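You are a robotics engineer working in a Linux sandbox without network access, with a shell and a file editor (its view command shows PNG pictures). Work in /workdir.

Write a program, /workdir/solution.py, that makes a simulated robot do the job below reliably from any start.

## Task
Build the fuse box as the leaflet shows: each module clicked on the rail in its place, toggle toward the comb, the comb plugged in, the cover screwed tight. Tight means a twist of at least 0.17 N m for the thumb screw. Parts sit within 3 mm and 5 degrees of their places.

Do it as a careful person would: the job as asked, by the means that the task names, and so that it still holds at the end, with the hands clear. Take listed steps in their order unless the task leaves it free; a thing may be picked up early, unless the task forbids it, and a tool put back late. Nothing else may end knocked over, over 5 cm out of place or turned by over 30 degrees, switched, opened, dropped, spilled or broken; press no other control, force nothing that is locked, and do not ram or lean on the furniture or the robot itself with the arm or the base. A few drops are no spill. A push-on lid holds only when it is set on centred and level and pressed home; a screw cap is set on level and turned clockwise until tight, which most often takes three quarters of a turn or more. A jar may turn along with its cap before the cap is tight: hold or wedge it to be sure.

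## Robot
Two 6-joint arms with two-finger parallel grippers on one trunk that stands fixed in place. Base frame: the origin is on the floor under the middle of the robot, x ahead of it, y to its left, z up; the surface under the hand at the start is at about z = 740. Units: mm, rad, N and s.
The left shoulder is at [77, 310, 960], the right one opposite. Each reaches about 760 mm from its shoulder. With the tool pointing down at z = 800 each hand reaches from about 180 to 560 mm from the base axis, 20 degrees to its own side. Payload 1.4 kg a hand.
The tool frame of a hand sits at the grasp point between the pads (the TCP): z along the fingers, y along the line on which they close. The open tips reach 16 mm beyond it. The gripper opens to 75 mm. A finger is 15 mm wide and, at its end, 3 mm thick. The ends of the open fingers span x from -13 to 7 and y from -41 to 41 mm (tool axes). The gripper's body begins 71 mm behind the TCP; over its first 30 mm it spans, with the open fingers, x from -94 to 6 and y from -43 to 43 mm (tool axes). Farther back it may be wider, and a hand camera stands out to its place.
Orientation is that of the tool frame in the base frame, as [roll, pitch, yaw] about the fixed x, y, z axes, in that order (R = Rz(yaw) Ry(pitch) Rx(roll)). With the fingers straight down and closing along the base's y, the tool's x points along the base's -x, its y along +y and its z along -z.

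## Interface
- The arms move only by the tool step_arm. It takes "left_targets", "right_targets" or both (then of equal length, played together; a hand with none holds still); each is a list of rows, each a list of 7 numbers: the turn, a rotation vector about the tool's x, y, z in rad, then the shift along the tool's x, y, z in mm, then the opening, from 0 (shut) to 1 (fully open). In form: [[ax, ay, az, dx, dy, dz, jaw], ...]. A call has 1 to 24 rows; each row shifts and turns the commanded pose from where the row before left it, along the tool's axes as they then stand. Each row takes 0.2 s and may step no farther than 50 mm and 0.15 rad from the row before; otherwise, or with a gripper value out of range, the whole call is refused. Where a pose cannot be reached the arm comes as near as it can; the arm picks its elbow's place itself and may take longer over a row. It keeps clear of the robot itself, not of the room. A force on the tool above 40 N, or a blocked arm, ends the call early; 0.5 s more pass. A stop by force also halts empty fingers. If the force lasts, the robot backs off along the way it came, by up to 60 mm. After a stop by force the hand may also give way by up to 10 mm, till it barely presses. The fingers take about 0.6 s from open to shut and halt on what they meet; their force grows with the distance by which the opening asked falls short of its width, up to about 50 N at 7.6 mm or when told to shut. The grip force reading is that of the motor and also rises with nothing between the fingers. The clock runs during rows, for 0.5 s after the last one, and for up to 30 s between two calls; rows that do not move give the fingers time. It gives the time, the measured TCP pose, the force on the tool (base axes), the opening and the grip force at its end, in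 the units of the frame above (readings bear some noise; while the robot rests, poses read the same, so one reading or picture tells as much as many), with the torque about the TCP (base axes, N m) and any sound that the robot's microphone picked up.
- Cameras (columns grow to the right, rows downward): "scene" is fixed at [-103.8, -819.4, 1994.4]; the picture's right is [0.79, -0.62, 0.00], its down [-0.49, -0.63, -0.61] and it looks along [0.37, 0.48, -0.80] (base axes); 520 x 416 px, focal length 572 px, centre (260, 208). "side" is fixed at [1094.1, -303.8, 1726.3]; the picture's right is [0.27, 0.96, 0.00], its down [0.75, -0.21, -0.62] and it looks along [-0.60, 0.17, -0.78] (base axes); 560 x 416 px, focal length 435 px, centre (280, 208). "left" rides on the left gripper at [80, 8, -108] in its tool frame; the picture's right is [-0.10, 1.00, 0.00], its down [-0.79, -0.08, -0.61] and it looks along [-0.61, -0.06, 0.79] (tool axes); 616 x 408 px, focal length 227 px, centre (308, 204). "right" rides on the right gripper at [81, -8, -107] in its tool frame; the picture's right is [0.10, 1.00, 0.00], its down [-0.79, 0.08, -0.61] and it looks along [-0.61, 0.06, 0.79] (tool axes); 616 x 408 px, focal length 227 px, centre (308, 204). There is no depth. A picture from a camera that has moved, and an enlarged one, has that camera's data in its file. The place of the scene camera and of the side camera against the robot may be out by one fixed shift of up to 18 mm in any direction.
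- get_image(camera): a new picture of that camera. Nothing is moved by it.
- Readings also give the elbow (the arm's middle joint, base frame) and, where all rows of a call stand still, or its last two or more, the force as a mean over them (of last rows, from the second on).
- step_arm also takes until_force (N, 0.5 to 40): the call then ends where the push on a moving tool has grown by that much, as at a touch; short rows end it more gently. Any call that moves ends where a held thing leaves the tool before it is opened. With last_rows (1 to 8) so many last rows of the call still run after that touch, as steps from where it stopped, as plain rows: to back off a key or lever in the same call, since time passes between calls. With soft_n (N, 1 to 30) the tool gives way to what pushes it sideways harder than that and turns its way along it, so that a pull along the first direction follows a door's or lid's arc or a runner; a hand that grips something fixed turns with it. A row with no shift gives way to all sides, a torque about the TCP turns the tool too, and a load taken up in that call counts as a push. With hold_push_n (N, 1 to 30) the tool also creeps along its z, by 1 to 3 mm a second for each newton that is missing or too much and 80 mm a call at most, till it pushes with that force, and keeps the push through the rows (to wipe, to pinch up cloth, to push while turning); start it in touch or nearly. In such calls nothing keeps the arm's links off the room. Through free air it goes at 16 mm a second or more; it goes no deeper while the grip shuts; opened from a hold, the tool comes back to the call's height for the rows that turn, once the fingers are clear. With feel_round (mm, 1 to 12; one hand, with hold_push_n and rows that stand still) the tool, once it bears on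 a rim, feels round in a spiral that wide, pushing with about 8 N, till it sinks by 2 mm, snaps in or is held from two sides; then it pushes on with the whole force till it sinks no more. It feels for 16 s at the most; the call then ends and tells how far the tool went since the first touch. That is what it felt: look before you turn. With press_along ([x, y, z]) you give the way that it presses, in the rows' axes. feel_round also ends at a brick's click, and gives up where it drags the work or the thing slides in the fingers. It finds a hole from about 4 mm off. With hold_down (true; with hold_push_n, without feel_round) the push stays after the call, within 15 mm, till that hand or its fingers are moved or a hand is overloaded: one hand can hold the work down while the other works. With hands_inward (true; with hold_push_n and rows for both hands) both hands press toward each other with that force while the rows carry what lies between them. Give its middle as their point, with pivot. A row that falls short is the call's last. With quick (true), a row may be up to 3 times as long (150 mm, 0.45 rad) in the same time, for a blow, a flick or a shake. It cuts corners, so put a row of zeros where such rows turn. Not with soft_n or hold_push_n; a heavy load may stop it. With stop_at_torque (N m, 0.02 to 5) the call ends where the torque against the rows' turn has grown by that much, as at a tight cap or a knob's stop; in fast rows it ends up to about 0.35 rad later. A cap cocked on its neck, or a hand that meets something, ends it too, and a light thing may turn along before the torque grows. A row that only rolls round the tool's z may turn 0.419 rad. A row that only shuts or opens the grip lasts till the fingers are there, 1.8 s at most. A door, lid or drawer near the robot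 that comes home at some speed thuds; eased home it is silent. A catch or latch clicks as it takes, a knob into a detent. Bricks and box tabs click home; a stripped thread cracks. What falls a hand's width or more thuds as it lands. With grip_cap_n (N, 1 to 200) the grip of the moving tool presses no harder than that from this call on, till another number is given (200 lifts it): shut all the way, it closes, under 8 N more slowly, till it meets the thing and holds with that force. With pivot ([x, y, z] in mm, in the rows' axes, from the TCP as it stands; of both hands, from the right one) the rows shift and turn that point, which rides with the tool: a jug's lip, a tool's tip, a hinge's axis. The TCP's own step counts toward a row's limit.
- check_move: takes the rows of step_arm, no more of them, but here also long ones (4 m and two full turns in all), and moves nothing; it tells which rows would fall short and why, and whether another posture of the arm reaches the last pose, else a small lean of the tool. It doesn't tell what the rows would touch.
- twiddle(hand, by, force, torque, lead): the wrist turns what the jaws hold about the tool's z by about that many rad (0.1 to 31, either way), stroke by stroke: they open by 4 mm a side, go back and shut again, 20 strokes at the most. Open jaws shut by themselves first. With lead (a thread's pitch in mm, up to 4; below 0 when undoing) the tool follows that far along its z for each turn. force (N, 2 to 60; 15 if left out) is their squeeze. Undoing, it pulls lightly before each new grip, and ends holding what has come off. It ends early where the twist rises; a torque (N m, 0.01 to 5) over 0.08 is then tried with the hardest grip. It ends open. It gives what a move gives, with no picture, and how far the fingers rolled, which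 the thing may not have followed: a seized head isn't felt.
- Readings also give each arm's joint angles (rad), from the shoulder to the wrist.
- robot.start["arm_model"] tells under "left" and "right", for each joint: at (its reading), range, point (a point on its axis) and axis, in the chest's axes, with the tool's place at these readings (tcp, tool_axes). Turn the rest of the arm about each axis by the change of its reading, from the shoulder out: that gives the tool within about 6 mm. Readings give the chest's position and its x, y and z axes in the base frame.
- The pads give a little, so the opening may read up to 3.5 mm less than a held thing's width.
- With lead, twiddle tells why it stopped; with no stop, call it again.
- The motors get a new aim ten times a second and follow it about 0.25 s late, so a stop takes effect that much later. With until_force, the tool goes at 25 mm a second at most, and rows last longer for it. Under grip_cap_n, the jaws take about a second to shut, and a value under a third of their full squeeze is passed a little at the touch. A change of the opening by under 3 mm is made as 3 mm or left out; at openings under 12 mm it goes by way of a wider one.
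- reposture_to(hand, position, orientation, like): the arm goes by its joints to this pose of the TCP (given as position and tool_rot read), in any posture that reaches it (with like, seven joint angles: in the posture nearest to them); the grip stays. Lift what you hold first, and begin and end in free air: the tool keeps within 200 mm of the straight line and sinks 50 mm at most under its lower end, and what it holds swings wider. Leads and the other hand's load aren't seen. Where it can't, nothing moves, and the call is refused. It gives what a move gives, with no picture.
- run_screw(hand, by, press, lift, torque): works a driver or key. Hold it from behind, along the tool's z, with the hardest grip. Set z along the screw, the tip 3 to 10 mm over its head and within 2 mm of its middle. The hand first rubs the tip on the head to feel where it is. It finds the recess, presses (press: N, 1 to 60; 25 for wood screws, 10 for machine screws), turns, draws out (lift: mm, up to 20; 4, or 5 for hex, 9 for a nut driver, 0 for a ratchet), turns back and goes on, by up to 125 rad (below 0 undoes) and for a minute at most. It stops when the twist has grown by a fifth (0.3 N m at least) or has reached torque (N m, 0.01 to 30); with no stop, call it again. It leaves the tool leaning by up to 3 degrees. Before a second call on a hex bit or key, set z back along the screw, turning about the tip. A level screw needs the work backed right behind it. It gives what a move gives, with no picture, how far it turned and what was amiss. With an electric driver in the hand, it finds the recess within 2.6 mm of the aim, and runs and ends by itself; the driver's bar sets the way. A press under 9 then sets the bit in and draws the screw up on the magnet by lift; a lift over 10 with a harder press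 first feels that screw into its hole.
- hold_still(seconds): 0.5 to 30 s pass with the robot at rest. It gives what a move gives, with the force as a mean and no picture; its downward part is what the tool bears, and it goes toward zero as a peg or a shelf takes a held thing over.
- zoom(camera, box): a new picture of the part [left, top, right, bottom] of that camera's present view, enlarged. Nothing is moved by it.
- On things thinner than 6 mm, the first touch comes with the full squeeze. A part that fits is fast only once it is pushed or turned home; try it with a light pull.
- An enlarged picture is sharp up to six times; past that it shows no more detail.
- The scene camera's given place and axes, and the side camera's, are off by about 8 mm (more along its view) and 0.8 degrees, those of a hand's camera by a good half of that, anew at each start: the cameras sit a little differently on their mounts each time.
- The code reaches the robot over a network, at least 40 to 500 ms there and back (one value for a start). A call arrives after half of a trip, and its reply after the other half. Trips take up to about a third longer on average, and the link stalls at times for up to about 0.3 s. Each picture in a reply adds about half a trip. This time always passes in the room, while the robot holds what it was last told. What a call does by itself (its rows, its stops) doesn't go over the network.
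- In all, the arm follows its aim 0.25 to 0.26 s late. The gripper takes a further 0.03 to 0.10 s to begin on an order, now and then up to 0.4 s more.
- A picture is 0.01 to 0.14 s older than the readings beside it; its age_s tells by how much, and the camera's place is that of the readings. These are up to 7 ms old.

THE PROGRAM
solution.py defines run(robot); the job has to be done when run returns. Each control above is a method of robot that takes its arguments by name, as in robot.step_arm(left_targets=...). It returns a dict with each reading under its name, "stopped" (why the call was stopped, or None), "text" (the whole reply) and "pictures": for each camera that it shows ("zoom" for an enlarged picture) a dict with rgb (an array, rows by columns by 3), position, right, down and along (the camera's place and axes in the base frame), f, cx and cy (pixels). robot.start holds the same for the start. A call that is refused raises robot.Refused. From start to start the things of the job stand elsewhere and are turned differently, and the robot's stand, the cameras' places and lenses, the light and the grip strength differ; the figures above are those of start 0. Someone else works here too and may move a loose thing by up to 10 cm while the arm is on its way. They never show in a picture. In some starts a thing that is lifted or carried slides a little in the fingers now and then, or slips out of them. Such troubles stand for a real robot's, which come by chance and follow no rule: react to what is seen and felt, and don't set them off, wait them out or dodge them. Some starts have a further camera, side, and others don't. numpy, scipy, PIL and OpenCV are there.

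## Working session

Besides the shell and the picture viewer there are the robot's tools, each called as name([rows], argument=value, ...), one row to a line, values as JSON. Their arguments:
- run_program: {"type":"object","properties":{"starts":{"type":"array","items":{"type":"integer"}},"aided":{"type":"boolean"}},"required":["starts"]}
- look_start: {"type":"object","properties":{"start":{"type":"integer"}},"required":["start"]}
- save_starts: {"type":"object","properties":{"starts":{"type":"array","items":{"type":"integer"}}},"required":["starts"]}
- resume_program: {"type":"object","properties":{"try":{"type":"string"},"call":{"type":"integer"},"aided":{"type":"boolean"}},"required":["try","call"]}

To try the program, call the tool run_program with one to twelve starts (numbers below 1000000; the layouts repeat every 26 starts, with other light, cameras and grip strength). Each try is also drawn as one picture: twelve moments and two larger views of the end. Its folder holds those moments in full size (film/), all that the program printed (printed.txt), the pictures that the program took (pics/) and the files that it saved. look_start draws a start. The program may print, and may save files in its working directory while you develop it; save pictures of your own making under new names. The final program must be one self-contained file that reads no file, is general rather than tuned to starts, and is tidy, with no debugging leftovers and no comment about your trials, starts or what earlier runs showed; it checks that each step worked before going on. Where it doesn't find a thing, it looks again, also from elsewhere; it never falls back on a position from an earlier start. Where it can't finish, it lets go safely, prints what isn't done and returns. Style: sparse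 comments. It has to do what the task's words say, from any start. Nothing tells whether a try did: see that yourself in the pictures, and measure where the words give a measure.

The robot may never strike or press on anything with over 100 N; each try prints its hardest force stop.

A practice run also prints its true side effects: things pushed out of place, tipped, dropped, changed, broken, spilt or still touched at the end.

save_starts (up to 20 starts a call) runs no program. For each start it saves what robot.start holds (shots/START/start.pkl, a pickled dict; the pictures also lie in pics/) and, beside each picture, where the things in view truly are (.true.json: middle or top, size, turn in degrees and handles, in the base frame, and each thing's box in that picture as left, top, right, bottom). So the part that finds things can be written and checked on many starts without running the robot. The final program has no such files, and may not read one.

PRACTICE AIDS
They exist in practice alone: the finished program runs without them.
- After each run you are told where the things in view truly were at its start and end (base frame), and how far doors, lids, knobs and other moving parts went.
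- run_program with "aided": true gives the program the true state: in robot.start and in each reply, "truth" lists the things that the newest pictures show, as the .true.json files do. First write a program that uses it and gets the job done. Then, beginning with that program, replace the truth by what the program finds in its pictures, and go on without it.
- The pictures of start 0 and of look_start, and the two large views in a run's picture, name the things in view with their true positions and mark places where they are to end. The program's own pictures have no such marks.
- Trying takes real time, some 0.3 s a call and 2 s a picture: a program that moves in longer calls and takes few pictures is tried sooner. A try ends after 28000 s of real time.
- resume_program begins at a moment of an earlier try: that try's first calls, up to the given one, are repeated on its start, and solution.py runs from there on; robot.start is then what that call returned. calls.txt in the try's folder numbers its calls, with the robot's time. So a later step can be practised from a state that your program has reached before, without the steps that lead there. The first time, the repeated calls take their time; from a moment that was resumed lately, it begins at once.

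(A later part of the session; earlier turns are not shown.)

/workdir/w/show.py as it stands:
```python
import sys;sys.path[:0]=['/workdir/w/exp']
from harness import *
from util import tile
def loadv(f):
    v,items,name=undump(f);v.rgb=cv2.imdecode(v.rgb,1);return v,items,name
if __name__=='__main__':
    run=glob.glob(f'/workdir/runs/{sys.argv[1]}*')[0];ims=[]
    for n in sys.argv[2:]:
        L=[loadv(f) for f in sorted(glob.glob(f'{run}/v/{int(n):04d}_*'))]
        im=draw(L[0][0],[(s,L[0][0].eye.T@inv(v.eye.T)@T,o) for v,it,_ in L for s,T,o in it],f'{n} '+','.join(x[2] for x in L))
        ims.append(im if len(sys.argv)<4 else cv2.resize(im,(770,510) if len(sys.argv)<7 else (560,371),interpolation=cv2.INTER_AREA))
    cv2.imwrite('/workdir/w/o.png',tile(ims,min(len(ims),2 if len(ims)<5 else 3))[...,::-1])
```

```bash
cd /workdir/w/src; cat g_plan.py
```

```text
from f_scene import *

# ---------------------------------------------------------------- grasps

class Grasps:
    """The ways to pinch a shape, as tool poses in its frame.

    A pinch is a point, the closing axis, the width, the depths of the fingertips beyond the point,
    a cost, and whether the part can be fitted in that grip."""

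    def __init__(self, shape, pinches, side=1.5):
        rows, part = [], [(shape, np.eye(4))]
        for point, axis, width, depths, cost, fitting in pinches:
            axis = unit(axis)
            first = unit(np.cross(axis, np.cross(-Z, axis))) if abs(axis[2]) < 0.9 else Y
            for k, flip, (rank, depth) in itertools.product(range(24), (1, -1), enumerate(depths)):
                G = tool_pose(point, rot(axis * k * 15 * DEG) @ first, flip * axis) @ shift(-side, 0, depth - 16)
                if (clearance([(fingers(width + 1.5), G)], part, 2) > -0.3 and clearance([(HAND, G)], part, 6) > 5
                        and clearance([(fingers(min(75, width + 8)), G)], part, 2) > 0.5):
                    blind = max(0.0, COVER_TOP + 65 - apply(G, (80, 0, -108))[2]) / 4 if shape is COVER else 0.0
                    rows.append((G, point, width, cost + 0.7 * rank + blind, fitting))
        self.G, self.point, self.width, self.cost, self.fitting = (np.array(column) for column in zip(*rows))
        self._crowded = {}

    def crowded(self, taker):
        """A quick test of which grasps are in the way of a second hand."""
        if taker not in self._crowded:
            M = inv(self.G[taker]) @ self.G
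            out = M[:, 2, 2] > 0.6
            for k in np.flatnonzero(~out):
                tips, body = apply(M[k], fingers(self.width[k], self.width[k] + 8).skin), apply(M[k], HAND.skin[::2])
                out[k] = (fingers(self.width[taker], self.width[taker] + 12).distance(tips, 4).min() < 3
                          or HAND.distance(np.vstack([tips, body]), 25).min() < 24.9)
            self._crowded[taker] = out
        return self._crowded[taker]


def module_pinches(width):
    high = (-11, 11) if width > 30 else ()
    return ([((0, 0, 63), Y, 44.8, (8,), 0, True), ((0, 0, 38), X, width, (10,), 0.5, False), ((0, 0, 58), X, width, (10,), 1, False)]
            + [((x, 0, z), Y, 44.8, (5,), 1.5, False) for x in high for z in (62, 68)]
            + [((x, y, 25), Z, SHOULDER, (5,), 2, False) for x in high or (0,) for y in (-32, 32, -37, 37)]
            + [((x, y, z), Y, 23.1, (2,), 8, False) for x in high or (0,) for y in (-29.45, 29.45) for z in (1.5, 3)])


PINCHES = {
    MODULE: module_pinches(35.4),
    COMB: [((0, -10.9, 18), Y, 6.6, (3.3, 1.8), 0, True), ((0, -10.9, 20), Y, 6.6, (1.5,), 2.5, False)]
    + [((0, -4.5, 13.5), (0, 0.65, -0.76), 29, (2,), 8, False)] + [((x, 0, 2.5), X, 4.2, (4, 2.5), 25, False) for x in (0, -36, 36)]
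    + [((x, -10.9, 18), Y, 6.6, (3.3, 1.8), 2, False) for x in (-25, 25, -48, 48)]
    + [((x, 0, 6), Z, 12, (6, 4), 1 + abs(x) / 36, False) for x in PITCH * np.arange(-3, 4)],
    COVER: [((x, y, 63.5), Y, 6.2, (6, 4), abs(y) / 20 + abs(x) / 8, True) for x in (0, -25, 25) for y in RIBS_Y],
    SCREW: [(p, rot(Z * deg * DEG) @ Y, width, depths, cost, cost == 0) for deg in range(0, 180, 30)
            for p, width, depths, cost in (((0, 0, 24), 24.4, (4,), 0), ((0, 0, 7), 4.4, (6,), 3))],
    **{shape: module_pinches(17.5) for shape in BREAKERS.values()},
    **{shape: [((x, 0, 21), Y, 11.9, (8, 4), abs(x) / 20, x == 0) for x in (0, -24, 24)]
       + [((x, 0, 14), Z, 28, (2.5,), 1 + abs(x) / 20, False) for x in (0, -24, 24)]
       + [((0, 0, 7), Y, 11.9, (7,), 2, False), ((0, 0, 21), X, 70, (7,), 9, False), ((0, 0, 14), X, 70, (3,), 9, False)] for shape in BARS.values()},
}


Step = collections.namedtuple("Step", "arm pinch tool end kind")


def tilt_of(tools):
    return np.degrees(np.arccos(np.clip(-tools[..., 2, 2], -1, 1)))


# ---------------------------------------------------------------- planning

class Planner:
    """Plans the arms' ways, and the chain of grasps that takes a part to its place."""

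    REGRASP, HANDOVER, DROP, BACK = 8.0, 14.0, 90.0, 45.0
    SITES = list(itertools.product(range(270, 560, 30), range(-480, 481, 30)))
    AIR = [tool_pose((350, 0, 990), d, rot(unit(d) * deg * DEG) @ unit(np.cross(d, (0.3, 0.5, 0.8))))
           for d in np.array(list(itertools.product((-1, 0, 1), repeat=3)), float) if d.any() for deg in range(0, 360, 30)]

    def __init__(self, scene):
        self.scene, self.arms, self.tables = scene, scene.arms, {}
        self.random, self.mishaps, self.bold = np.random.default_rng(1), 0, False

    def grasps(self, thing):
        shape = BREAKERS["red"] if thing in self.scene.breakers else BARS["blue"] if thing in self.scene.bars else thing.shape
        if shape not in self.tables:
            self.tables[shape] = Grasps(shape, PINCHES[shape], 0 if shape is SCREW else 1.5)
        return self.tables[shape]

    @staticmethod
    def limbs(arm, q):
        points, axes, T = arm.kin.chain(q)
        down = rot(axes[1] * q[1:4].sum()) @ -Z
        return [(HAND, T), (FOREARM, tool_pose(points[2], points[3] - points[2], axes[1])), (WRIST, tool_pose(points[3], down, axes[1]))]

    def obstacles(self, arm, without=(), alone=False):
        other = self.arms[arm is self.arms[0]]
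        fixed = self.scene.solids([*without, arm.part]) + [(BACKDROP, np.eye(4))]
        return fixed if alone else fixed + self.limbs(other, other.q) + [(fingers(other.width), other.T)]

    @staticmethod
    def above(bodies):
        return min(apply(T, shape.corners)[:, 2].min() for shape, T in bodies) - TABLE

    def fits(self, arm, T, width, obstacles, wider=16, own=None, tight=1.2):
        """The cost of the tightness of a grasp, on its way in and with the fingers open or shut."""
        least, jaw = 6.0, self.opening(T, width, wider, own)
        spare, tight = (2.5, tight - 0.9) if self.bold else (5, tight)
        for back in (0, 18, self.BACK) if jaw else ():
            limbs = self.limbs(arm, arm.kin.reach(T @ shift(z=-back), arm.offset))
            tips = [(fingers(jaw if back else width, jaw), limbs[0][1])]
            least = min(least, clearance(limbs, obstacles, 12) - spare, clearance(tips, obstacles, 6))
            if least < tight:
                break
        return 0.5 * (6 - least) if jaw and least >= tight else np.inf

    def opening(self, T, width, wider=16, own=None):
        """How far the fingers open to pass over a part, or None if they cannot."""
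        for jaw in np.minimum(75, width + (min(wider, 10) if self.bold else wider) + np.array([0, 8, 18])):
            if own is None or all(clearance([(fingers(jaw), T @ shift(z=-d))], [own], 3) > min(2, (75 - width) / 3) for d in (0, 10)):
                return float(jaw)
        return None

    def strain(self, arm, tools, level=None, lax=0.0):
        """The cost of tool poses by reach, and by the room that they leave above the ground."""
        inside = arm.kin.inverse(tools, arm.offset)[1]
        cost = np.where(inside > 0.035 - lax / 80, 4 * np.maximum(0, 1 - inside / 0.25) ** 2, np.inf)
        if level is not None:
            tips, body = (np.min(tools[..., 2, :3] @ s.corners.T, axis=-1) + tools[..., 2, 3] - level for s in (fingers(30), HAND))
            cost += np.where((tips > 1.2 - lax) & (body > 7 - lax), np.maximum(0, 25 - body) / 8 + np.maximum(0, 4 - tips) / 2, np.inf)
        return cost

    def crowd(self, thing, keep_clear):
        """What a part must not be set down on or near. The cover may rest on a board."""
        return self.scene.solids([thing] + self.scene.boards * (thing is self.scene.cover)) + list(keep_clear or ())

    def sites(self, thing, keep_clear=None):
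        """The roomiest places for a part on either side of the table."""
        shape, others, sites = thing.shape, self.crowd(thing, keep_clear), []
        radius = np.sort(shape.high - shape.low)[1:].mean() / 2
        points = np.array([(x, y, z) for x, y in self.SITES for z in (TABLE + 6, TABLE + 42)])
        room = np.min([s.distance(apply(inv(T), points), radius + 90) for s, T, _ in others], axis=0).reshape(-1, 2).min(axis=1)
        merit = np.where(room > radius + 14, room - 0.25 * np.abs(points[::2, 0] - 340) - 0.05 * np.abs(points[::2, 1]), -np.inf)
        for k in np.argsort(-merit)[:np.isfinite(merit).sum()]:
            near = [q for q in sites if (q[1] > 0) == (points[2 * k, 1] > 0)]
            if len(near) < 2 + 2 * (shape is COVER) and all(np.linalg.norm(points[2 * k] - q) > 70 for q in near):
                sites.append(points[2 * k])
        return sites

    def landing(self, arm):
        """A tool pose that puts the held part down as near and as flat as the hand allows, or None."""
        thing, T, options = arm.part, arm.T @ arm.grasp, []
        upright, places = pose(R=swing(arm.T[:3, 2], -Z) @ T[:3, :3]), [apply(T, thing.shape.middle)] + self.sites(thing)
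        flats = [pose(R=swing(T[:3, :3] @ rest[2], Z) @ T[:3, :3]) for rest in thing.rests]
        for p, flat, share, deg in itertools.product(places, flats, (0, 0.3, 0.6, 1), range(0, 360, 30)):
            end = thing.resting(rot(Z * deg * DEG) @ blend(flat, upright, share)[:3, :3], p)
            level = self.scene.ground(apply(end, thing.shape.corners)).max()
            tool = shift(z=level - TABLE) @ end @ inv(arm.grasp)
            fall = max(0.0, level + 3 - apply(tool, fingers(arm.width + 14).corners)[:, 2].min())
            tool, (far, angle) = shift(z=fall) @ tool, gap(tool, arm.T)
            cost = self.strain(arm, tool, level) + far / 40 + 2 * angle + fall / 2 + 20 * share * gap(flat, upright)[1]
            options.append((float(cost) + max(0.0, np.linalg.norm(p[:2]) - 560) / 6 + 100 * (level > TABLE + BOARD), tool))
        obstacles = self.obstacles(arm, alone=True)
        for cost, tool in sorted(options, key=lambda o: o[0]):
            if cost < 100 and clearance([(thing.shape, shift(z=4) @ tool @ arm.grasp)], obstacles, 3) > 2:
                if self.fits(arm, tool, arm.width, obstacles, 12) < np.inf:
                    return tool
        return None

    def stands(self, thing, keep_clear):
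        """Poses in which a part may be set down, in all turns."""
        scene, shape, others, out = self.scene, thing.shape, self.crowd(thing, keep_clear), []
        rests = [R for R in thing.rests[:1 if shape is COMB else 3] if abs(R[2]).max() > 0.99 and (R[2, 2] > -0.5 or shape is SCREW)]
        for p, R, deg in itertools.product(self.sites(thing, keep_clear), rests, range(0, 360, 20)):
            T = thing.resting(rot(Z * deg * DEG) @ R, p)
            T[2, 3] += scene.ground(apply(T, shape.skin)).max() - TABLE
            if clearance([(shape, T)], others, 15) > 14 and clearance([(shape, shift(z=2) @ T)], scene.solids(scene.parts), 2) > 0:
                out.append(T)
        return out

    def approaches(self, arm, thing, table):
        """Tool poses for each grasp of a resting part, square to it or askew, with their costs."""
        out = unit((thing.middle - arm.kin.points[0]) * [1, 1, 0])
        skews = np.array([pose(R=rot(np.cross(out, Z) * lean * DEG) @ rot(Z * yaw * DEG))
                          for lean in (0, 6, 12, 19, 26, 34, 42, 50) for yaw in (0, -12, 12, -25, 25)])
        square, points = thing.T @ table.G, apply(thing.T, table.point)
        tools = skews @ square[:, None]
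        tools[..., :3, 3] += points[:, None] - np.einsum("vij,gj->gvi", skews[:, :3, :3], points)
        askew = np.degrees(np.arccos(np.clip(np.sum(tools[..., :3, 1] * square[:, None, :3, 1], axis=-1), -1, 1)))
        turned = np.degrees(np.arccos(np.clip((np.trace(skews, axis1=1, axis2=2) - 2) / 2, -1, 1)))
        cost = askew * (0.35 + table.width[:, None] / 30 + (thing.shape is SCREW)) + 0.15 * turned + (tilt_of(tools) / 35) ** 2
        cost[table.width[:, None] * np.sin(askew * DEG) > 12] = np.inf
        return tools, cost + self.strain(arm, tools, self.scene.ground(thing.middle[None])[0] - 0.5)

    def chain(self, thing, keep_clear=None, shunned=(), without=()):
        """The cheapest series of Steps that takes a part to its place in the box, or with keep_clear
        to anywhere on the table away from those shapes. None if there is none. Each mishap shuffles the costs a little."""
        table, anywhere = self.grasps(thing), keep_clear is not None
        holder = next((arm for arm in self.arms if arm.part is thing), None)
        G, lax, dice = table.G.copy(), np.zeros((2, len(table.G))), np.random.default_rng(self.mishaps)
        price = table.cost + min(self.mishaps, 4) * dice.random(len(G))
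        if holder:
            G[holder.pinch], lax[self.arms.index(holder), holder.pinch] = inv(holder.grasp), 4
        else:
            self.scene.put_on_ground(thing)
        goals = [] if anywhere else [self.scene.box.T @ thing.goal @ S for S in thing.spins]
        stands = self.stands(thing, keep_clear)
        air = [T @ shift(*-thing.shape.middle) for T in self.AIR]
        poses, kind = np.array(goals + stands + air), np.repeat(["fit", "stand", "air"], [len(goals), len(stands), len(air)])
        obstacles = self.obstacles(self.arms[0], [thing, *without], alone=True)
        cost = np.empty((2, len(G), len(poses)), np.float32)
        for (a, arm), (p, T) in itertools.product(enumerate(self.arms), enumerate(poses)):
            tools = T @ G
            if kind[p] == "air":
                free = (tools[:, 1, 2] * arm.sign < 0.05) & (arm.kin.inverse(tools, arm.offset)[1] > 0.12 - lax[a] / 60)
                cost[a, :, p] = np.where(free, self.strain(arm, tools, TRUNK.solids[0].corners[:, 2].max()), np.inf)
            elif kind[p] == "stand":
                shaky = 10 * (thing.shape is SCREW and T[2, 2] > -0.5)
                cost[a, :, p] = shaky + (tilt_of(tools) / 35) ** 2 + self.strain(arm, tools, TABLE, lax[a])
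            else:
                upright = table.fitting & (tilt_of(tools) < 50)
                strain = 2 * self.strain(arm, tools) + self.strain(arm, shift(z=22) @ tools)
                cost[a, :, p] = np.where(upright, (tilt_of(tools) / 12) ** 2 + strain, np.inf)
                for g in np.flatnonzero(np.isfinite(cost[a, :, p])):
                    cost[a, g, p] += self.fits(arm, tools[g], table.width[g], obstacles, 9)
        cost += min(self.mishaps, 4) * dice.random(len(poses)).astype(np.float32) * (kind != "fit")
        if holder:
            picks, entry = None, np.full((2, len(G), 1), np.inf)
            entry[self.arms.index(holder), holder.pinch] = 0
        else:
            picks, entry = map(np.array, zip(*(self.approaches(arm, thing, table) for arm in self.arms)))
            for arm, g in shunned:
                entry[self.arms.index(arm), g] += 12
        checked, banned = set(), np.zeros((len(G), len(G)), bool)
        for _ in range(120):
            value, choices = self.values(table, price, cost, kind, banned, anywhere)
            for _ in range(600):
                total = entry + ((value if holder else np.minimum(value, self.DROP)) + price)[..., None]
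                a, g, v = np.unravel_index(total.argmin(), total.shape)
                if not np.isfinite(total[a, g, v]):
                    return None
                if holder or (a, g, -1 - v) in checked:
                    break
                checked.add((a, g, -1 - v))
                entry[a, g, v] += self.fits(self.arms[a], picks[a, g, v], table.width[g], obstacles, own=(thing.shape, thing.T))
            else:
                return None
            steps, sound, pick = [], True, None if holder else picks[a, g, v]
            if not np.isfinite(value[a, g]):
                return [Step(self.arms[a], g, pick, None, "anyhow")]
            for p, b, h in choices(a, g):
                arm, T = self.arms[a], poses[p]
                steps.append(Step(arm, g, pick, T, kind[p]))
                for c, k in [(a, g), (b, h)][:1 + (h >= 0)] if kind[p] == "stand" else []:
                    if (c, k, p) not in checked:
                        checked.add((c, k, p))
                        extra = self.fits(self.arms[c], T @ G[k], table.width[k], obstacles)
                        cost[c, k, p] += extra
                        if extra > 1.5:
                            cost[c][:, np.linalg.norm(poses[:, :2, 3] - T[:2, 3], axis=1) < 60] += 0.15
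                            sound = False
                if kind[p] == "air" and self.clash(G[g], table.width[g], G[h], table.width[h]):
                    banned[g, h], sound = True, False
                elif kind[p] == "air" and not self.can_meet(arm, T @ G[g], T @ G[h], obstacles):
                    cost[a, g, p], sound = np.inf, False
                a, g, pick = b, h, T @ G[h]
            if sound:
                return steps
        return None

    @staticmethod
    def clash(A, width, B, second_width):
        """Whether a second hand cannot come to a part beside the first."""
        first = [(fingers(width, width + 8), A)]
        second = [(fingers(second_width, second_width + 12), B @ shift(z=-d)) for d in (0, 20)]
        return (clearance([(HAND, A)], second + [(HAND, B)]) < 24.9 or clearance(first, [(HAND, B)]) < 24.9
                or clearance(first, second, 4) < 3)

    def can_meet(self, giver, A, B, obstacles):
        taker, first = self.arms[giver is self.arms[0]], self.limbs(giver, giver.kin.inverse(A)[0])
        for back in (0, 60):
            q, inside = taker.kin.inverse(B @ shift(z=-back), taker.offset)
            second = self.limbs(taker, q)
            if inside < 0.02 or clearance(first, second) < 22 or clearance(first + second, obstacles) < 20:
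                return False
        return giver.kin.inverse(A @ shift(z=-45), giver.offset)[1] > 0.02

    def values(self, table, price, cost, kind, banned, anywhere):
        """Works back from the goal: what it costs to go on from each grasp of each arm, and the choices on the way."""
        stand, air = np.flatnonzero(kind == "stand"), np.flatnonzero(kind == "air")
        ends, count = stand if anywhere else np.flatnonzero(kind == "fit"), len(table.G)
        value, choice = np.full((2, count), np.inf), np.full((2, count, 3), -1)
        levels, on_table = [], cost[:, :, stand]

        def offer(a, total, poses, arms, grasps):
            if len(poses):
                best = total.argmin(axis=1)
                better = total[np.arange(count), best] < value[a] - 1e-3
                value[a, better] = total[better, best[better]]
                choice[a, better] = np.column_stack(np.broadcast_arrays(poses, arms, grasps))[best[better]]

        for a in (0, 1):
            offer(a, cost[a][:, ends], ends, -1, -1)
        for _ in range(3):
            levels.append(choice.copy())
            fresh = (value + price).astype(np.float32)
            onward = (on_table + fresh[..., None]).reshape(2 * count, len(stand))
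            for a in (0, 1):
                offer(a, on_table[a] + onward.min(axis=0) + self.REGRASP, stand, *np.divmod(onward.argmin(axis=0), count))
                for h in np.argsort(fresh[1 - a])[:min(10 + 14 * len(levels[1:]), np.isfinite(fresh[1 - a]).sum())]:
                    usable = air[np.isfinite(cost[1 - a, h, air])]
                    total = cost[a][:, usable] + (cost[1 - a, h, usable] + fresh[1 - a, h] + self.HANDOVER)
                    total[table.crowded(h) | banned[:, h]] = np.inf
                    offer(a, total, usable, 1 - a, h)

        def choices(a, g):
            for level in [choice] + levels[::-1]:
                if g >= 0:
                    p, a, g = level[a, g]
                    yield p, a, g
        return value, choices

    def room(self, arm, q, obstacles):
        bodies = self.limbs(arm, q)
        T = bodies[0][1]
        bodies += [(fingers(max(arm.width, arm.jaw)), T)] + ([(arm.part.shape, T @ arm.grasp)] if arm.part else [])
        return min(self.above(bodies), clearance(bodies, obstacles, 60))

    def route(self, arm, goal):
        """Joint angles, row by row, of a free way to the given ones."""
        start, obstacles = arm.q, self.obstacles(arm)
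        ends = [(q, min(self.room(arm, q, obstacles), 18) - 2.5) for q in (start, goal)]
        levers = np.array([700, 700, 480, 300, 250, 150]) + (140 if arm.part is self.scene.cover else 0)

        def advance(a, b):
            """How far the straight way from a to b is free, as a share of it."""
            t, done, length = 0.0, 0.0, np.linalg.norm((b - a) * levers) + 1e-6
            while done < 1:
                q = a + t * (b - a)
                spare = self.room(arm, q, obstacles) - min([18] + [least + 0.08 * np.linalg.norm((q - e) * levers) for e, least in ends])
                if spare < 0:
                    break
                done, t = t, min(1.0, t + (spare + 8) / length)
            return done

        def moved(q, up, back=0.0):
            return arm.kin.reach(shift(z=up) @ arm.kin.forward(q) @ shift(z=-back), arm.offset)

        def rows(corners):
            return [q for a, b in zip(corners, corners[1:]) for q in eased(a, b, levers)]

        for lifts in ((0, 0), (0, 60), (60, 0), (60, 60), (0, 130), (130, 60), (60, 130), (130, 130)):
            corners = [start] + [moved(q, mm) for q, mm in zip((start, goal), lifts) if mm] + [goal]
            if all(advance(a, b) == 1 for a, b in zip(corners, corners[1:])):
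                return rows(corners)
        trees = [[start]], [[goal]]
        for k in range(240):
            own, other = trees[k % 2], trees[1 - k % 2]
            target = moved(own[self.random.integers(len(own))][-1], self.random.uniform(0, 120), self.random.uniform(0, 90))
            target = arm.kin.clamp(target + self.random.normal(0, 0.35 * self.random.random(), 6) - arm.offset) + arm.offset
            for tree in (own, other):
                branch = min(tree, key=lambda b: np.linalg.norm((b[-1] - target) * levers))
                share = advance(branch[-1], target)
                target = branch[-1] + (share if share == 1 else 0.8 * share) * (target - branch[-1])
                if share < 0.1:
                    break
                tree.append(branch + [target])
            else:
                if share == 1:
                    rest, corners = trees[0][-1][1:] + trees[1][-1][-2::-1], [start]
                    while rest:
                        far = next(i for i in range(len(rest) - 1, -1, -1) if i == 0 or advance(corners[-1], rest[i]) == 1)
                        corners, rest = corners + [rest[far]], rest[far + 1:]
                    return rows(corners)
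        return None


def eased(a, b, levers):
    steps = int(max(np.linalg.norm((b - a) * levers) / 40, np.abs(b - a).max() / 0.085)) + 2
    return [a + (b - a) * (0.5 * t + 0.25 - 0.25 * math.cos(math.pi * t)) for t in np.arange(1, steps + 1) / steps]
```

```bash
cd /workdir/w; cat exp/harness.py exp/pv.py exp/b1.py exp/ed.py showp.py; ls exp
```

```text
import sys,pickle,time,os,json,traceback,builtins,glob,io
os.environ['OMP_NUM_THREADS']='1'
sys.path[:0]=['/workdir/w/src','/workdir/w','/workdir/w/exp']
import importlib
TOP=importlib.import_module(sorted(os.path.basename(f)[:-3] for f in glob.glob('/workdir/w/src/?_*.py'))[-1])
globals().update({k:v for k,v in vars(TOP).items() if not k.startswith('__')})
np.set_printoptions(precision=1,suppress=True,linewidth=190)
SHAPES={k:v for k,v in vars(TOP).items() if isinstance(v,Shape)}
SHAPES.update({'BRK'+k:v for k,v in BREAKERS.items()});SHAPES.update({'BAR'+k:v for k,v in BARS.items()})
class Wall(BaseException): pass
class Proxy:
    def __init__(s,r,n=0): s.r,s.n,s.start,s.Refused,s.t,s.truth=r,n,r.start,r.Refused,r.start['t'],r.start.get('truth')
    def __getattr__(s,k):
        f=getattr(s.r,k)
        def call(**a):
            if time.time()-T0>LIMIT[0]: raise Wall('wall limit')
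            s.n+=1;o=f(**a);s.t=o.get('t',s.t);s.last=o
            if o.get('truth'): s.truth=o['truth']
            h=[l for l in o['text'].splitlines() if l.startswith('heard')]
            if h: print(*h)
            if k not in('step_arm','zoom','get_image','reposture_to'): print(k,[l for l in o['text'].splitlines() if not l.startswith(('t:','left','right','chest'))])
            return o
        return call
R=[None];T0=time.time();LIMIT=[5400]
class P(pickle.Pickler):
    def persistent_id(s,o):
        if isinstance(o,Proxy): return 'robot'
        if isinstance(o,Shape):
            for k,v in SHAPES.items():
                if v is o: return k
            for k,v in FINGERS.items():
                if v is o: return k
            if o.solids[0] is BOX.solids[0]: return ['ALL',[(s.corners.tolist(),s.paint,s.flat,s.plain) for s in o.solids[1:]]]
class U(pickle.Unpickler):
    def find_class(s,m,n): return getattr(TOP,n) if m[1:2]=='_' else super().find_class(m,n)
    def persistent_load(s,k): return Shape((BOX.solids[:1] if k[0]=='ALL' else BOX.solids)+[Solid(c,list(PAINTS)[p],f,l) for c,p,f,l in k[1]]) if isinstance(k,list) else R[0] if k=='robot' else SHAPES[k] if isinstance(k,str) else fingers(2*k[0],2*k[1])
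def dump(o,f):
    with open(f,'wb') as h: P(h).dump(o)
def undump(f): return U(open(f,'rb')).load()
def mark(job,name=''):
    for a in job.arms: a.reply=None
    t,job.planner.tables=job.planner.tables,{}
    dump((job,R[0].n),f'state{R[0].n}.pkl');job.planner.tables=t;print('== STATE',name,'t',R[0].t,'cpu',time.process_time(),'wall',time.time()-T0)
_print=builtins.print
LOGF=[None];BRIEF=[]
def _p(*a,**k):
    if LOGF[0] is None: LOGF[0]=open('log.txt','w')
    a=[round(float(x),2) if isinstance(x,(float,np.floating)) else x for x in a]
    _print(f'[{R[0].n}]' if R[0] else '',*a,**k,flush=True,file=LOGF[0])
    if str(a[0]).startswith(('TROUBLE','STOP')): BRIEF.append(f'[{R[0].n}]'+' '.join(map(str,a)).replace('TROUBLE Trying again:','')[:70])
def draw(view,items,name=''):
    k=1.0 if view.size[0]>900 else 1.5
    im=cv2.resize(view.rgb,None,fx=k,fy=k,interpolation=cv2.INTER_CUBIC)
    for shape,T,others in items:
        o=Outline(view,shape,T,others,most=300)
        if not o.count: continue
        o.measure(view,0,3); s=np.max(o.fits*np.exp(-.5*(o.offsets/1.2)**2),1)
        for p,q in zip((o.uv+.5)*k-.5,s): cv2.circle(im,(int(p[0]*16),int(p[1]*16)),14,(0,255,0) if q>.3 else (255,0,255),-1,cv2.LINE_AA,4)
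    cv2.putText(im,name,(5,22),0,.7,(255,255,0),2);return im
LOG={}
def snap(view,items,name=''):
    n=getattr(view,'n',R[0].n);v=copy.copy(view);v.arm=None;v._levels=[];v._blobs={};v.eye=Guess(view.eye.T);v.rgb=cv2.imencode('.png',view.rgb)[1]
    os.makedirs('v',exist_ok=True);dump((v,items,name),f'v/{n:04d}_{name.replace(" ","_")}.pkl')
def wrap_(cls,name,after):
    f=getattr(cls,name)
    def g(s,*a,**k):
        o=f(s,*a,**k);after(s,o,*a);return o
    setattr(cls,name,g)
def hook():
    builtins.snap=snap
    builtins.print=_p
    fs=Arm.send
    def send(s,aims,*a,**k):
        m0,a0,l0=s.motors.copy(),s.aim.copy(),s.lead.copy();o=fs(s,aims,*a,**k)
        with open('moves.pkl','ab') as h: pickle.dump((R[0].n,s.name,sys._getframe(1).f_code.co_name,s.part and s.part.name,m0,a0,np.array(aims),s.motors,s.aim,l0,s.force,o),h)
        return o
    Arm.send=send
    wrap_(Job,'install',lambda s,o,t:mark(s,t.name))
    fb=Job.recover
    def bo(s):
        mark(s,'trouble');fb(s)
    Job.recover=bo
    wrap_(Job,'survey',lambda s,o:(setattr(s,'surveyed',True),mark(s,'survey')))
    wrap_(Arm,'view',lambda s,o,*a:setattr(o,'n',R[0].n))
    wrap_(Scene,'track',lambda s,o,v,t,*a:snap(v,[(t.shape,t.T,s.solids([t],1.))],'track '+t.name))
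    wrap_(Scene,'see_box',lambda s,o,v,*a:snap(v,[(s.assembly,s.box.T if o is None else o,s.loose(2.))],'box'))
    f=Scene.see_held
    def g(s,v):
        o=f(s,v);snap(v,[(v.arm.part.shape,v.eye.T@inv(v.arm.mount)@v.arm.grasp,[])],'held');return o
    Scene.see_held=g
    wrap_(Scene,'accept',lambda s,o,vs,t,*a:len(vs)<4 and [snap(v,[(t.shape,t.T,s.solids([t],1.))] if t.T is not None else [],'find '+t.name) for v in vs])
def begin(robot,state=None):
    R[0]=Proxy(robot);hook()
    if state is None: return None
    job,R[0].n=undump('/workdir/runs/'+state+'.pkl');job.__class__=Job;job.surveyed=True
    class F: start=pickle.load(open('/workdir/shots/0/start.pkl','rb'))
    fresh=Job(F)
    for a,b in zip([job,job.scene,job.planner]+job.arms+job.scene.things,[fresh,fresh.scene,fresh.planner]+fresh.arms+fresh.scene.things):
        for k,v in vars(b).items():
            if k not in vars(a) or k in('rests','mark','weight'): setattr(a,k,v)
    for a,b in zip(job.scene.things,fresh.scene.things):
        if a.goal is not None: a.goal=min((t.goal for t in fresh.scene.parts if t.name==a.name),key=lambda g:gap(g,a.goal)[0])
    job.scene.seat(job.scene.bars[0],job.scene.bars[0].seated)
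    for a in job.arms:
        m=a.kin.forward(a.motors);a.read(robot.start);d=gap(m,a.kin.forward(a.motors));print('resume gap',a.name,d[0],a.width)
        if d[0]>3: a.resync(a.motors)
    return job
def report(S):
    for t in S.things:
        if t.T is not None: print('  ',t.name,t.middle,'up',t.T[2,:3].round(1),'yaw',heading(t.T[:3,0])/DEG)
        else: print('  ',t.name,'MISSING')
def rel(a,goal):
    E=inv(goal@a.grasp)@a.T@a.grasp;return np.r_[E[:3,3],rotvec(E)/DEG]

def guarded(J,f):
    try: f();mark(J,'end')
    except (Exception,Wall): e=traceback.format_exc();print(e);mark(J,'crash');BRIEF.append(' '.join(l.strip()[-70:] for l in e.splitlines()[-4:] if '^' not in l))
    _print('seated',sum(t.seated for t in J.scene.parts),*BRIEF[-6:],sep='|')
import sys;sys.path[:0]=['/workdir/w']
from show import *
from PIL import Image
def pic(run,n):
    d=f'/workdir/runs/{run}'
    calls=[l.split() for l in open(d+'/calls.txt')]
    P=sorted(glob.glob(d+'/pics/*.json'),key=lambda f:int(os.path.basename(f).split('_')[0]));P=[p for p in P if not os.path.basename(p).startswith('000')]
    p=dict(zip([int(c[0]) for c in calls if c[3] in('zoom','get_image')],P))[n]
    j=json.load(open(p));j['rgb']=np.array(Image.open(p[:-4]+'png').convert('RGB'));return j
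def view(run,n,gains=1.0):
    j=pic(run,n);return View(j,Guess(camera_pose(j)),gains)
from pv import *
builtins.snap=lambda *a:None
class F: start=pickle.load(open('/workdir/shots/0/start.pkl','rb'))
S=Scene(F);B=pose((341,-44,740),rot(Z*-88*DEG));ims=[]
w,v=view('049_start41',245),view('049_start41',246)
r=max((S.fit_box(w,T,12,[]) for T in shifted_guesses(w,BOX,B,60,(0,-4,4),[])),key=lambda f:f[0]);print(r[0]);B=r[1].T
bar=S.bars[0];T=B@bar.goal;g=Guess(T,3,2,bar.shape.middle);oth=[(BOX,B,0)]
print(agreement(v,bar.shape,T,oth));fit([(v,bar.shape,g,oth)],4);print(agreement(v,bar.shape,g.T,oth),g.offset())
for p in [(0,5,28),(30,5,28),(-30,0,28),(-35,0,20),(35,0,20)]:
    c=v.sample(v.project(apply(T,p))[None,None]);print(c.ravel(),np.array(chroma(c)).ravel()*[100,100,1],likeness(c,np.array(PAINT['blue'])))
cv2.imwrite('/workdir/w/o.png',np.hstack([draw(w,[(BOX,B,[])]),draw(v,[(bar.shape,g.T,oth)])])[...,::-1])
def sub(f,a,b,n=1):
    f='/workdir/w/src/'+f if '/' not in f else f
    s=open(f).read(); assert s.count(a)>=1,(f,a)
    assert n==0 or s.count(a)==1,('many',f,a)
    open(f,'w').write(s.replace(a,b))
def between(f,a,b,new):
    f='/workdir/w/src/'+f if '/' not in f else f
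    s=open(f).read(); i=s.index(a); j=s.index(b,i+1) if b else len(s)
    open(f,'w').write(s[:i]+new+s[j:])
import sys,glob,cv2,numpy as np,os
from util import tile
run=sys.argv[1];d=f'/workdir/runs/{run}'
calls=[l.split() for l in open(d+'/calls.txt')]
P=sorted(glob.glob(d+'/pics/*.png'),key=lambda f:int(os.path.basename(f).split('_')[0]))
P=[p for p in P if not os.path.basename(p).startswith('000')]
shots=[int(c[0]) for c in calls if c[3] in('zoom','get_image')]
if len(sys.argv)==2: print(len(P),len(shots),P[:3],P[-3:]);print(shots[60:]);sys.exit()
ims=[]
for a in sys.argv[2:]:
    lo,hi=(map(int,a.split('-')) if '-' in a else (int(a),int(a)))
    for n,p in zip(shots,P):
        if lo<=n<=hi:
            im=cv2.imread(p);ims.append((n,im))
w=616 if len(ims)<=4 else 500 if len(ims)<=9 else 380
out=[]
for n,im in ims:
    im=cv2.resize(im,(w,w*408//616),interpolation=cv2.INTER_AREA);cv2.putText(im,str(n),(5,18),0,.6,(0,255,255),2);out.append(im)
cv2.imwrite('/workdir/w/o.png',tile(out,2 if len(out)<=4 else 3 if len(out)<=9 else 4))
__pycache__
a.log
an1.py
an2.py
an3.py
an4.py
an5.py
an6.py
an7.py
an8.py
b.log
b1.py
base.py
cal2.pkl
cal21.pkl
cm1.py
cm2.py
cm3.py
combs.py
cover_opt.py
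d1.py
d2.py
d23.py
d3.py
d4.py
det0.pkl
det11.pkl
det13.pkl
det14.pkl
det17.pkl
det2.pkl
det20.pkl
det22.pkl
det25.pkl
det6.pkl
det7.pkl
det9.pkl
dev.py
dims.py
e1.py
e2.py
e3.py
e50.py
e51.py
e52.py
e53.py
e54.py
ed.py
harness.py
k1.py
m1.py
m2.py
m3.py
m5.py
m_box.py
m_box2.py
m_fing.py
m_parts.py
maps.py
off.py
p1.py
p2.py
p3.py
p4.py
p5.py
pall.sh
par.sh
pv.py
q.py
t1.py
t10.py
t11.py
t12.py
t13.py
t2.py
t3.py
t30.py
t31.py
t32.py
t33.py
t4.py
t5.py
t6.py
t7.py
t8.py
t9.py
v1.py
v2.py
v3.py
viz.py
```

```bash
cd /workdir/w/exp; python3 b1.py; cd ..; python3 showp.py 049_start41; sed -n 1,249p src/e_arm.py
```

```text
0.28432370851917377
(0.23321538524204913, 288)
(0.3567083558847062, 290) [ 0.4 -0.  -0.7  0.   0.  -0. ]
[143. 239. 253.] [-35.2 -22.7 253. ] [[0.5]]
[131. 228. 254.] [-35.4 -27.2 254. ] [[0.5]]
[185. 175. 119.] [  4.9  29.8 185. ] [[0.]]
[118. 170. 239.] [-20.1 -36.7 239. ] [[1.]]
[190. 180. 113.] [  4.8  34.3 190. ] [[0.]]
128 128 ['/workdir/runs/049_start41/pics/003_zoom.png', '/workdir/runs/049_start41/pics/005_zoom.png', '/workdir/runs/049_start41/pics/008_zoom.png'] ['/workdir/runs/049_start41/pics/476_right.png', '/workdir/runs/049_start41/pics/479_zoom.png', '/workdir/runs/049_start41/pics/481_zoom.png']
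[100, 104, 117, 120, 133, 138, 141, 143, 153, 157, 168, 172, 174, 185, 189, 200, 204, 206, 214, 219, 220, 221, 228, 229, 245, 246, 255, 257, 258, 259, 260, 261, 262, 264, 265, 266, 267, 268, 269, 272, 273, 274, 275, 276, 277, 283, 285, 291, 294, 296, 311, 314, 316, 330, 336, 338, 354, 360, 362, 383, 386, 388, 408, 414, 416, 432, 435, 437]
from d_fit import *
from c_models import *

# ---------------------------------------------------------------- arms

def pose_error(goal, T):
    return np.concatenate([goal[:3, 3] - T[:3, 3], rotvec(goal[:3, :3] @ T[:3, :3].T)])


class Trouble(Exception):
    """A step did not work."""


class Arm:
    """One arm. Its joints are soft and stick, so motor aims lead the wanted angles by the learnt friction."""

    SLACK = np.array([4.0, 1.6, 0.3, 0.6, 2.1, 1.2]) / 1000
    SCATTER = np.array([1.0, 2.5, 6.0, 3.0, 2.0, 2.0]) / 1000
    LEAD = np.array([[-6, -31, -20, -18, -14, -14], [6, 26, 17, 16, 15, 14]]) / 1000
    STIFFNESS = np.array([80.0, 80.0, 80.0, 40.0, 10.0, 10.0])
    CHOICES = [np.flatnonzero(c) for c in itertools.product((0, 1), repeat=6)][1:]

    def __init__(self, robot, name):
        self.robot, self.name, self.sign = robot, name, 1 if name == "left" else -1
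        start = robot.start
        self.kin = Kinematics(start["arm_model"][name], np.array(start["chest position"]))
        self.offset, self.slack = np.zeros(6), np.zeros(6)
        self.lead = self.LEAD.copy()
        self.part = self.grasp = self.pinch = self.motors = None
        self.held_width, self.heard = 0.0, ""
        self.read(start)
        self.aim, self.jaw = self.motors.copy(), self.width
        picture = start["pictures"][name]
        self.lens, self.frame = picture["f"], np.array(np.shape(picture["rgb"])[1::-1], float)
        self.mount = self.told_mount = inv(self.kin.forward(self.motors)) @ camera_pose(picture)
        self.gains = np.ones(3)

    def read(self, reply):
        n = self.name
        told = pose(reply[n + "_position"], Rotation.from_euler("xyz", reply[n + "_tool_rot"]).as_matrix())
        self.update(told, self.kin.angles(reply[n + "_joint angles"]))
        self.reply, self.width = reply, float(reply[n + "_grip_width"])
        self.heard += "".join(line for line in reply.get("text", "").splitlines() if line.startswith("heard"))
        self.force = np.array(reply.get(n + "_mean force") or reply[n + "_ft_force"], float)

    def update(self, told, q):
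        w = np.repeat([1 / 0.2, 1000], 3)
        J = self.kin.jacobian(q) * w[:, None]
        q = q + np.linalg.solve(J.T @ J + 1e6 * np.eye(6), J.T @ (w * pose_error(told, self.kin.forward(q))))
        if self.motors is not None:
            self.slack = np.clip(self.slack - (q - self.motors), -self.SLACK, self.SLACK)
        self.motors = q

    def resync(self, aim):
        """Gives the motors a known aim, since the sum of many rows drifts and a stop changes it."""
        T = self.kin.forward(aim)
        with contextlib.suppress(self.robot.Refused):
            self.read(self.robot.reposture_to(hand=self.name, position=T[:3, 3].tolist(), like=self.kin.readings(aim),
                                              orientation=Rotation.from_matrix(T[:3, :3]).as_euler("xyz").tolist()))
        self.aim = aim

    def look(self, points=None, border=12.0, most=4.0):
        """A picture from the hand camera, enlarged to just hold the given points."""
        box = None
        if points is not None:
            local = apply(inv(self.T @ self.mount), points)
            local[:, 2] = np.maximum(local[:, 2], 40)
            uv, pad = local[:, :2] / local[:, 2:] * self.lens + self.frame / 2, border * self.lens / local[:, 2:]
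            low, high = np.maximum((uv - pad).min(axis=0), 0), np.minimum((uv + pad).max(axis=0), self.frame)
            share = max(((high - low) / self.frame).max(), 1 / most)
            if share < 0.9:
                corner = np.clip((low + high - share * self.frame) / 2, 0, (1 - share) * self.frame)
                box = [*corner, *(corner + share * self.frame)]
        return self.view(self.picture(box))

    def scan(self):
        """The upper two thirds of the hand camera's view, pieced together from enlarged pictures."""
        w, h = self.frame / 3
        tiles = [[self.picture([x * w, y * h, (x + 1) * w, (y + 1) * h]) for x in range(3)] for y in range(2)]
        return self.view(dict(tiles[0][0], rgb=np.vstack([np.hstack([tile["rgb"] for tile in row]) for row in tiles])))

    def picture(self, box=None):
        if box is None:
            picture = self.robot.get_image(camera=self.name)["pictures"][self.name]
        else:
            picture = self.robot.zoom(camera=self.name, box=[float(v) for v in box])["pictures"]["zoom"]
        told = camera_pose(picture)
        self.told_mount = blend(self.told_mount, inv(self.kin.forward(self.motors)) @ told, 0.3)
        self.update(told @ inv(self.told_mount), self.motors)
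        return picture

    def view(self, picture):
        view = View(picture, Guess(self.T @ self.mount), self.gains)
        view.arm, view.joints = self, self.motors + self.slack
        view.riders = [(shape, inv(self.mount), 1.2) for shape in (fingers(self.width), PALM)]
        return view

    def aim_view(self, view):
        """Brings an earlier view up to the present calibration."""
        view.eye.T = self.kin.forward(view.joints + self.offset) @ self.mount

    @property
    def q(self):
        return self.motors + self.offset + self.slack

    @property
    def T(self):
        return self.kin.forward(self.q)

    def send(self, aims, still=0, **options):
        """Plays motor aims, one row or more for each. Returns why the robot stopped them, if it did."""
        rows, ends, at = [], [], self.aim
        before = self.kin.forward(at)
        for aim in list(aims) + [aims[-1] if len(aims) else at] * still:
            aim = self.kin.clamp(aim)
            mm, rad = gap(before, self.kin.forward(aim))
            parts = max(1, math.ceil(max(mm / 45, rad / 0.135)))
            for k in range(1, parts + 1):
                ends.append(at + (aim - at) * k / parts)
                T = self.kin.forward(ends[-1])
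                step = inv(before) @ T
                rows.append([float(v) for v in (*rotvec(step), *step[:3, 3], min(1.0, max(0.0, self.jaw / 75)))])
                before = T
            at = aim
        for k in range(0, len(rows), 24):
            reply = self.robot.step_arm(**{self.name + "_targets": rows[k:k + 24]}, **options)
            self.aim = ends[min(k + 24, len(rows)) - 1]
            self.read(reply)
            if reply["stopped"]:
                print("STOP", self.name, reply["stopped"])
                self.resync(self.motors)
                return reply["stopped"]
        return None

    def aim_for(self, q, way):
        """Motor aims that bring the joints to q, coming the given ways; a joint with no way rests."""
        lead = np.where(way > 0, self.lead[1], np.where(way < 0, self.lead[0], self.lead.mean(axis=0)))
        return q - self.offset + np.where(way == 0, -self.slack, way * self.SLACK) + lead + self.bearing(q)

    def strain(self, q, force):
        """How far the motor aims must lead for the tool to give a force."""
        return self.kin.jacobian(q)[:3].T @ force / self.STIFFNESS / 800

    def bearing(self, q):
        return self.strain(q, self.part.weight * Z) if self.part else 0.0

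    def learn(self, way, before, rate):
        lag, moved = self.aim - self.motors - self.bearing(self.q), (self.motors - before) * way > 0.0015
        for j in np.flatnonzero(way):
            k = int(way[j] > 0)
            change = lag[j] - self.lead[k, j]
            if moved[j] or change * way[j] > 0:
                change = rate * np.clip(change, -0.015, 0.015) if moved[j] else np.clip(change, -0.005, 0.005)
                self.lead[:, j] += change * np.where(np.arange(2) == k, 1.0, 0.3)
        self.lead = np.clip(self.lead, self.LEAD - 0.014, self.LEAD + 0.014)

    def follow(self, path, free=True, **options):
        """Runs through joint angles, one row each."""
        here, way, aims, before = self.q, np.zeros(6), [], self.motors
        for k, q in enumerate(path):
            ahead = path[min(k + 2, len(path) - 1)] - here
            turned = np.where(np.abs(ahead) > 0.002, np.sign(ahead), way)
            if not aims:
                aims.append(self.aim_for(here, turned))
            way, here = turned, q
            aims.append(self.aim_for(q, way))
        stop = self.send(aims, still=1, **options)
        if free and not stop:
            self.learn(way, before, 0.4)
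        return stop

    def trim(self, goal, weights, point):
        """One small step toward a pose, by the joints that do it most surely."""
        T = self.T
        error = pose_error(goal @ shift(*point), T @ shift(*point)) * weights
        J = self.kin.jacobian(self.q)
        J[:3] += np.cross(J[3:].T, T[:3, :3] @ point).T
        J *= weights[:, None]
        doubt = np.sum(J * J, axis=0) * self.SCATTER ** 2
        best, step = error @ error, np.zeros(6)
        for joints in self.CHOICES:
            A = J[:, joints]
            d = np.linalg.solve(A.T @ A + 400 * np.eye(len(joints)), A.T @ error)
            cost = np.sum((error - A @ d) ** 2) + doubt[joints].sum()
            if cost < best:
                best, step = cost, np.zeros(6)
                step[joints] = d
        if not step.any():
            return False
        way, before = np.sign(step), self.motors
        self.send([self.aim_for(self.q, way), self.aim_for(self.q + step, way)], still=1)
        self.learn(way, before, 0.7)
        return True

    def nearest(self, T, point=(0, 0, 0)):
        return self.kin.forward(self.kin.reach(T, self.offset, point))

    def settle(self, goal, across=0.7, height=1.2, deg=0.8, point=(0, 0, 0), tries=5):
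        """Trims the pose until a point on the tool is within the tolerances."""
        weights, point = 1 / np.array([across, across, height] + [deg * DEG] * 3), np.array(point, float)
        goal = self.nearest(goal, point)
        for _ in range(tries):
            if np.abs(pose_error(goal @ shift(*point), self.T @ shift(*point)) * weights).max() < 1:
                return True
            if gap(goal, self.T)[0] > 16 or not self.trim(goal, weights, point):
                break
        return False

    def arc(self, mm):
        """The motion that raises the tool by the shoulder alone."""
        points, axes, _ = self.kin.chain(self.q)
        return turn(axes[1] * mm / self.kin.jacobian(self.q)[2, 1], points[1])

    def dip(self, mm):
        """Lowers the tool on that arc, which the friction of the other joints cannot spoil."""
        step = -mm / self.kin.jacobian(self.q)[2, 1] * np.eye(6)[1]
        return self.send([self.aim_for(self.q + share * step, np.sign(step)) for share in (0, 0.5, 1)], still=1)

    def line(self, goal, mm=25.0, start=None):
        start = self.T if start is None else start
        far, angle = gap(start, goal)
        n = max(1, math.ceil(max(far / mm, angle / (mm * 0.004))))
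        return [self.kin.reach(blend(start, goal, k / n), self.offset) for k in range(1, n + 1)]

    def slide(self, goal, mm=25.0, **options):
        return self.follow(self.line(goal, mm), **options)

    def push(self, force, base):
        """Leans on something with a force (base axes), on top of the given motor aims."""
        return self.send([base + self.strain(self.q, force)], still=2)

    def relax(self):
        self.send([self.aim_for(self.q, np.zeros(6))], still=1)

    def grip(self, width, **options):
        self.jaw = width
        return self.send([self.aim], **options)

    def find_mount(self):
        """Finds where the camera sits from the outline of the fingers at two openings."""
        mount = self.mount
        hand, shots = Guess(np.eye(4), 5, 0.45, mount[:3, 3]), []
        for width in (75, 25):
            self.grip(width)
            view = View(self.picture(np.array([1, 1, 2, 2]) / 3 * np.tile(self.frame, 2)), Guess(mount))
            shots.append((view, fingers(self.width), hand, [(PALM, shift(3, 0, 16), 0)]))
        fit(shots, 14)
        fit(shots, 3)
        self.mount = inv(hand.T) @ mount
```

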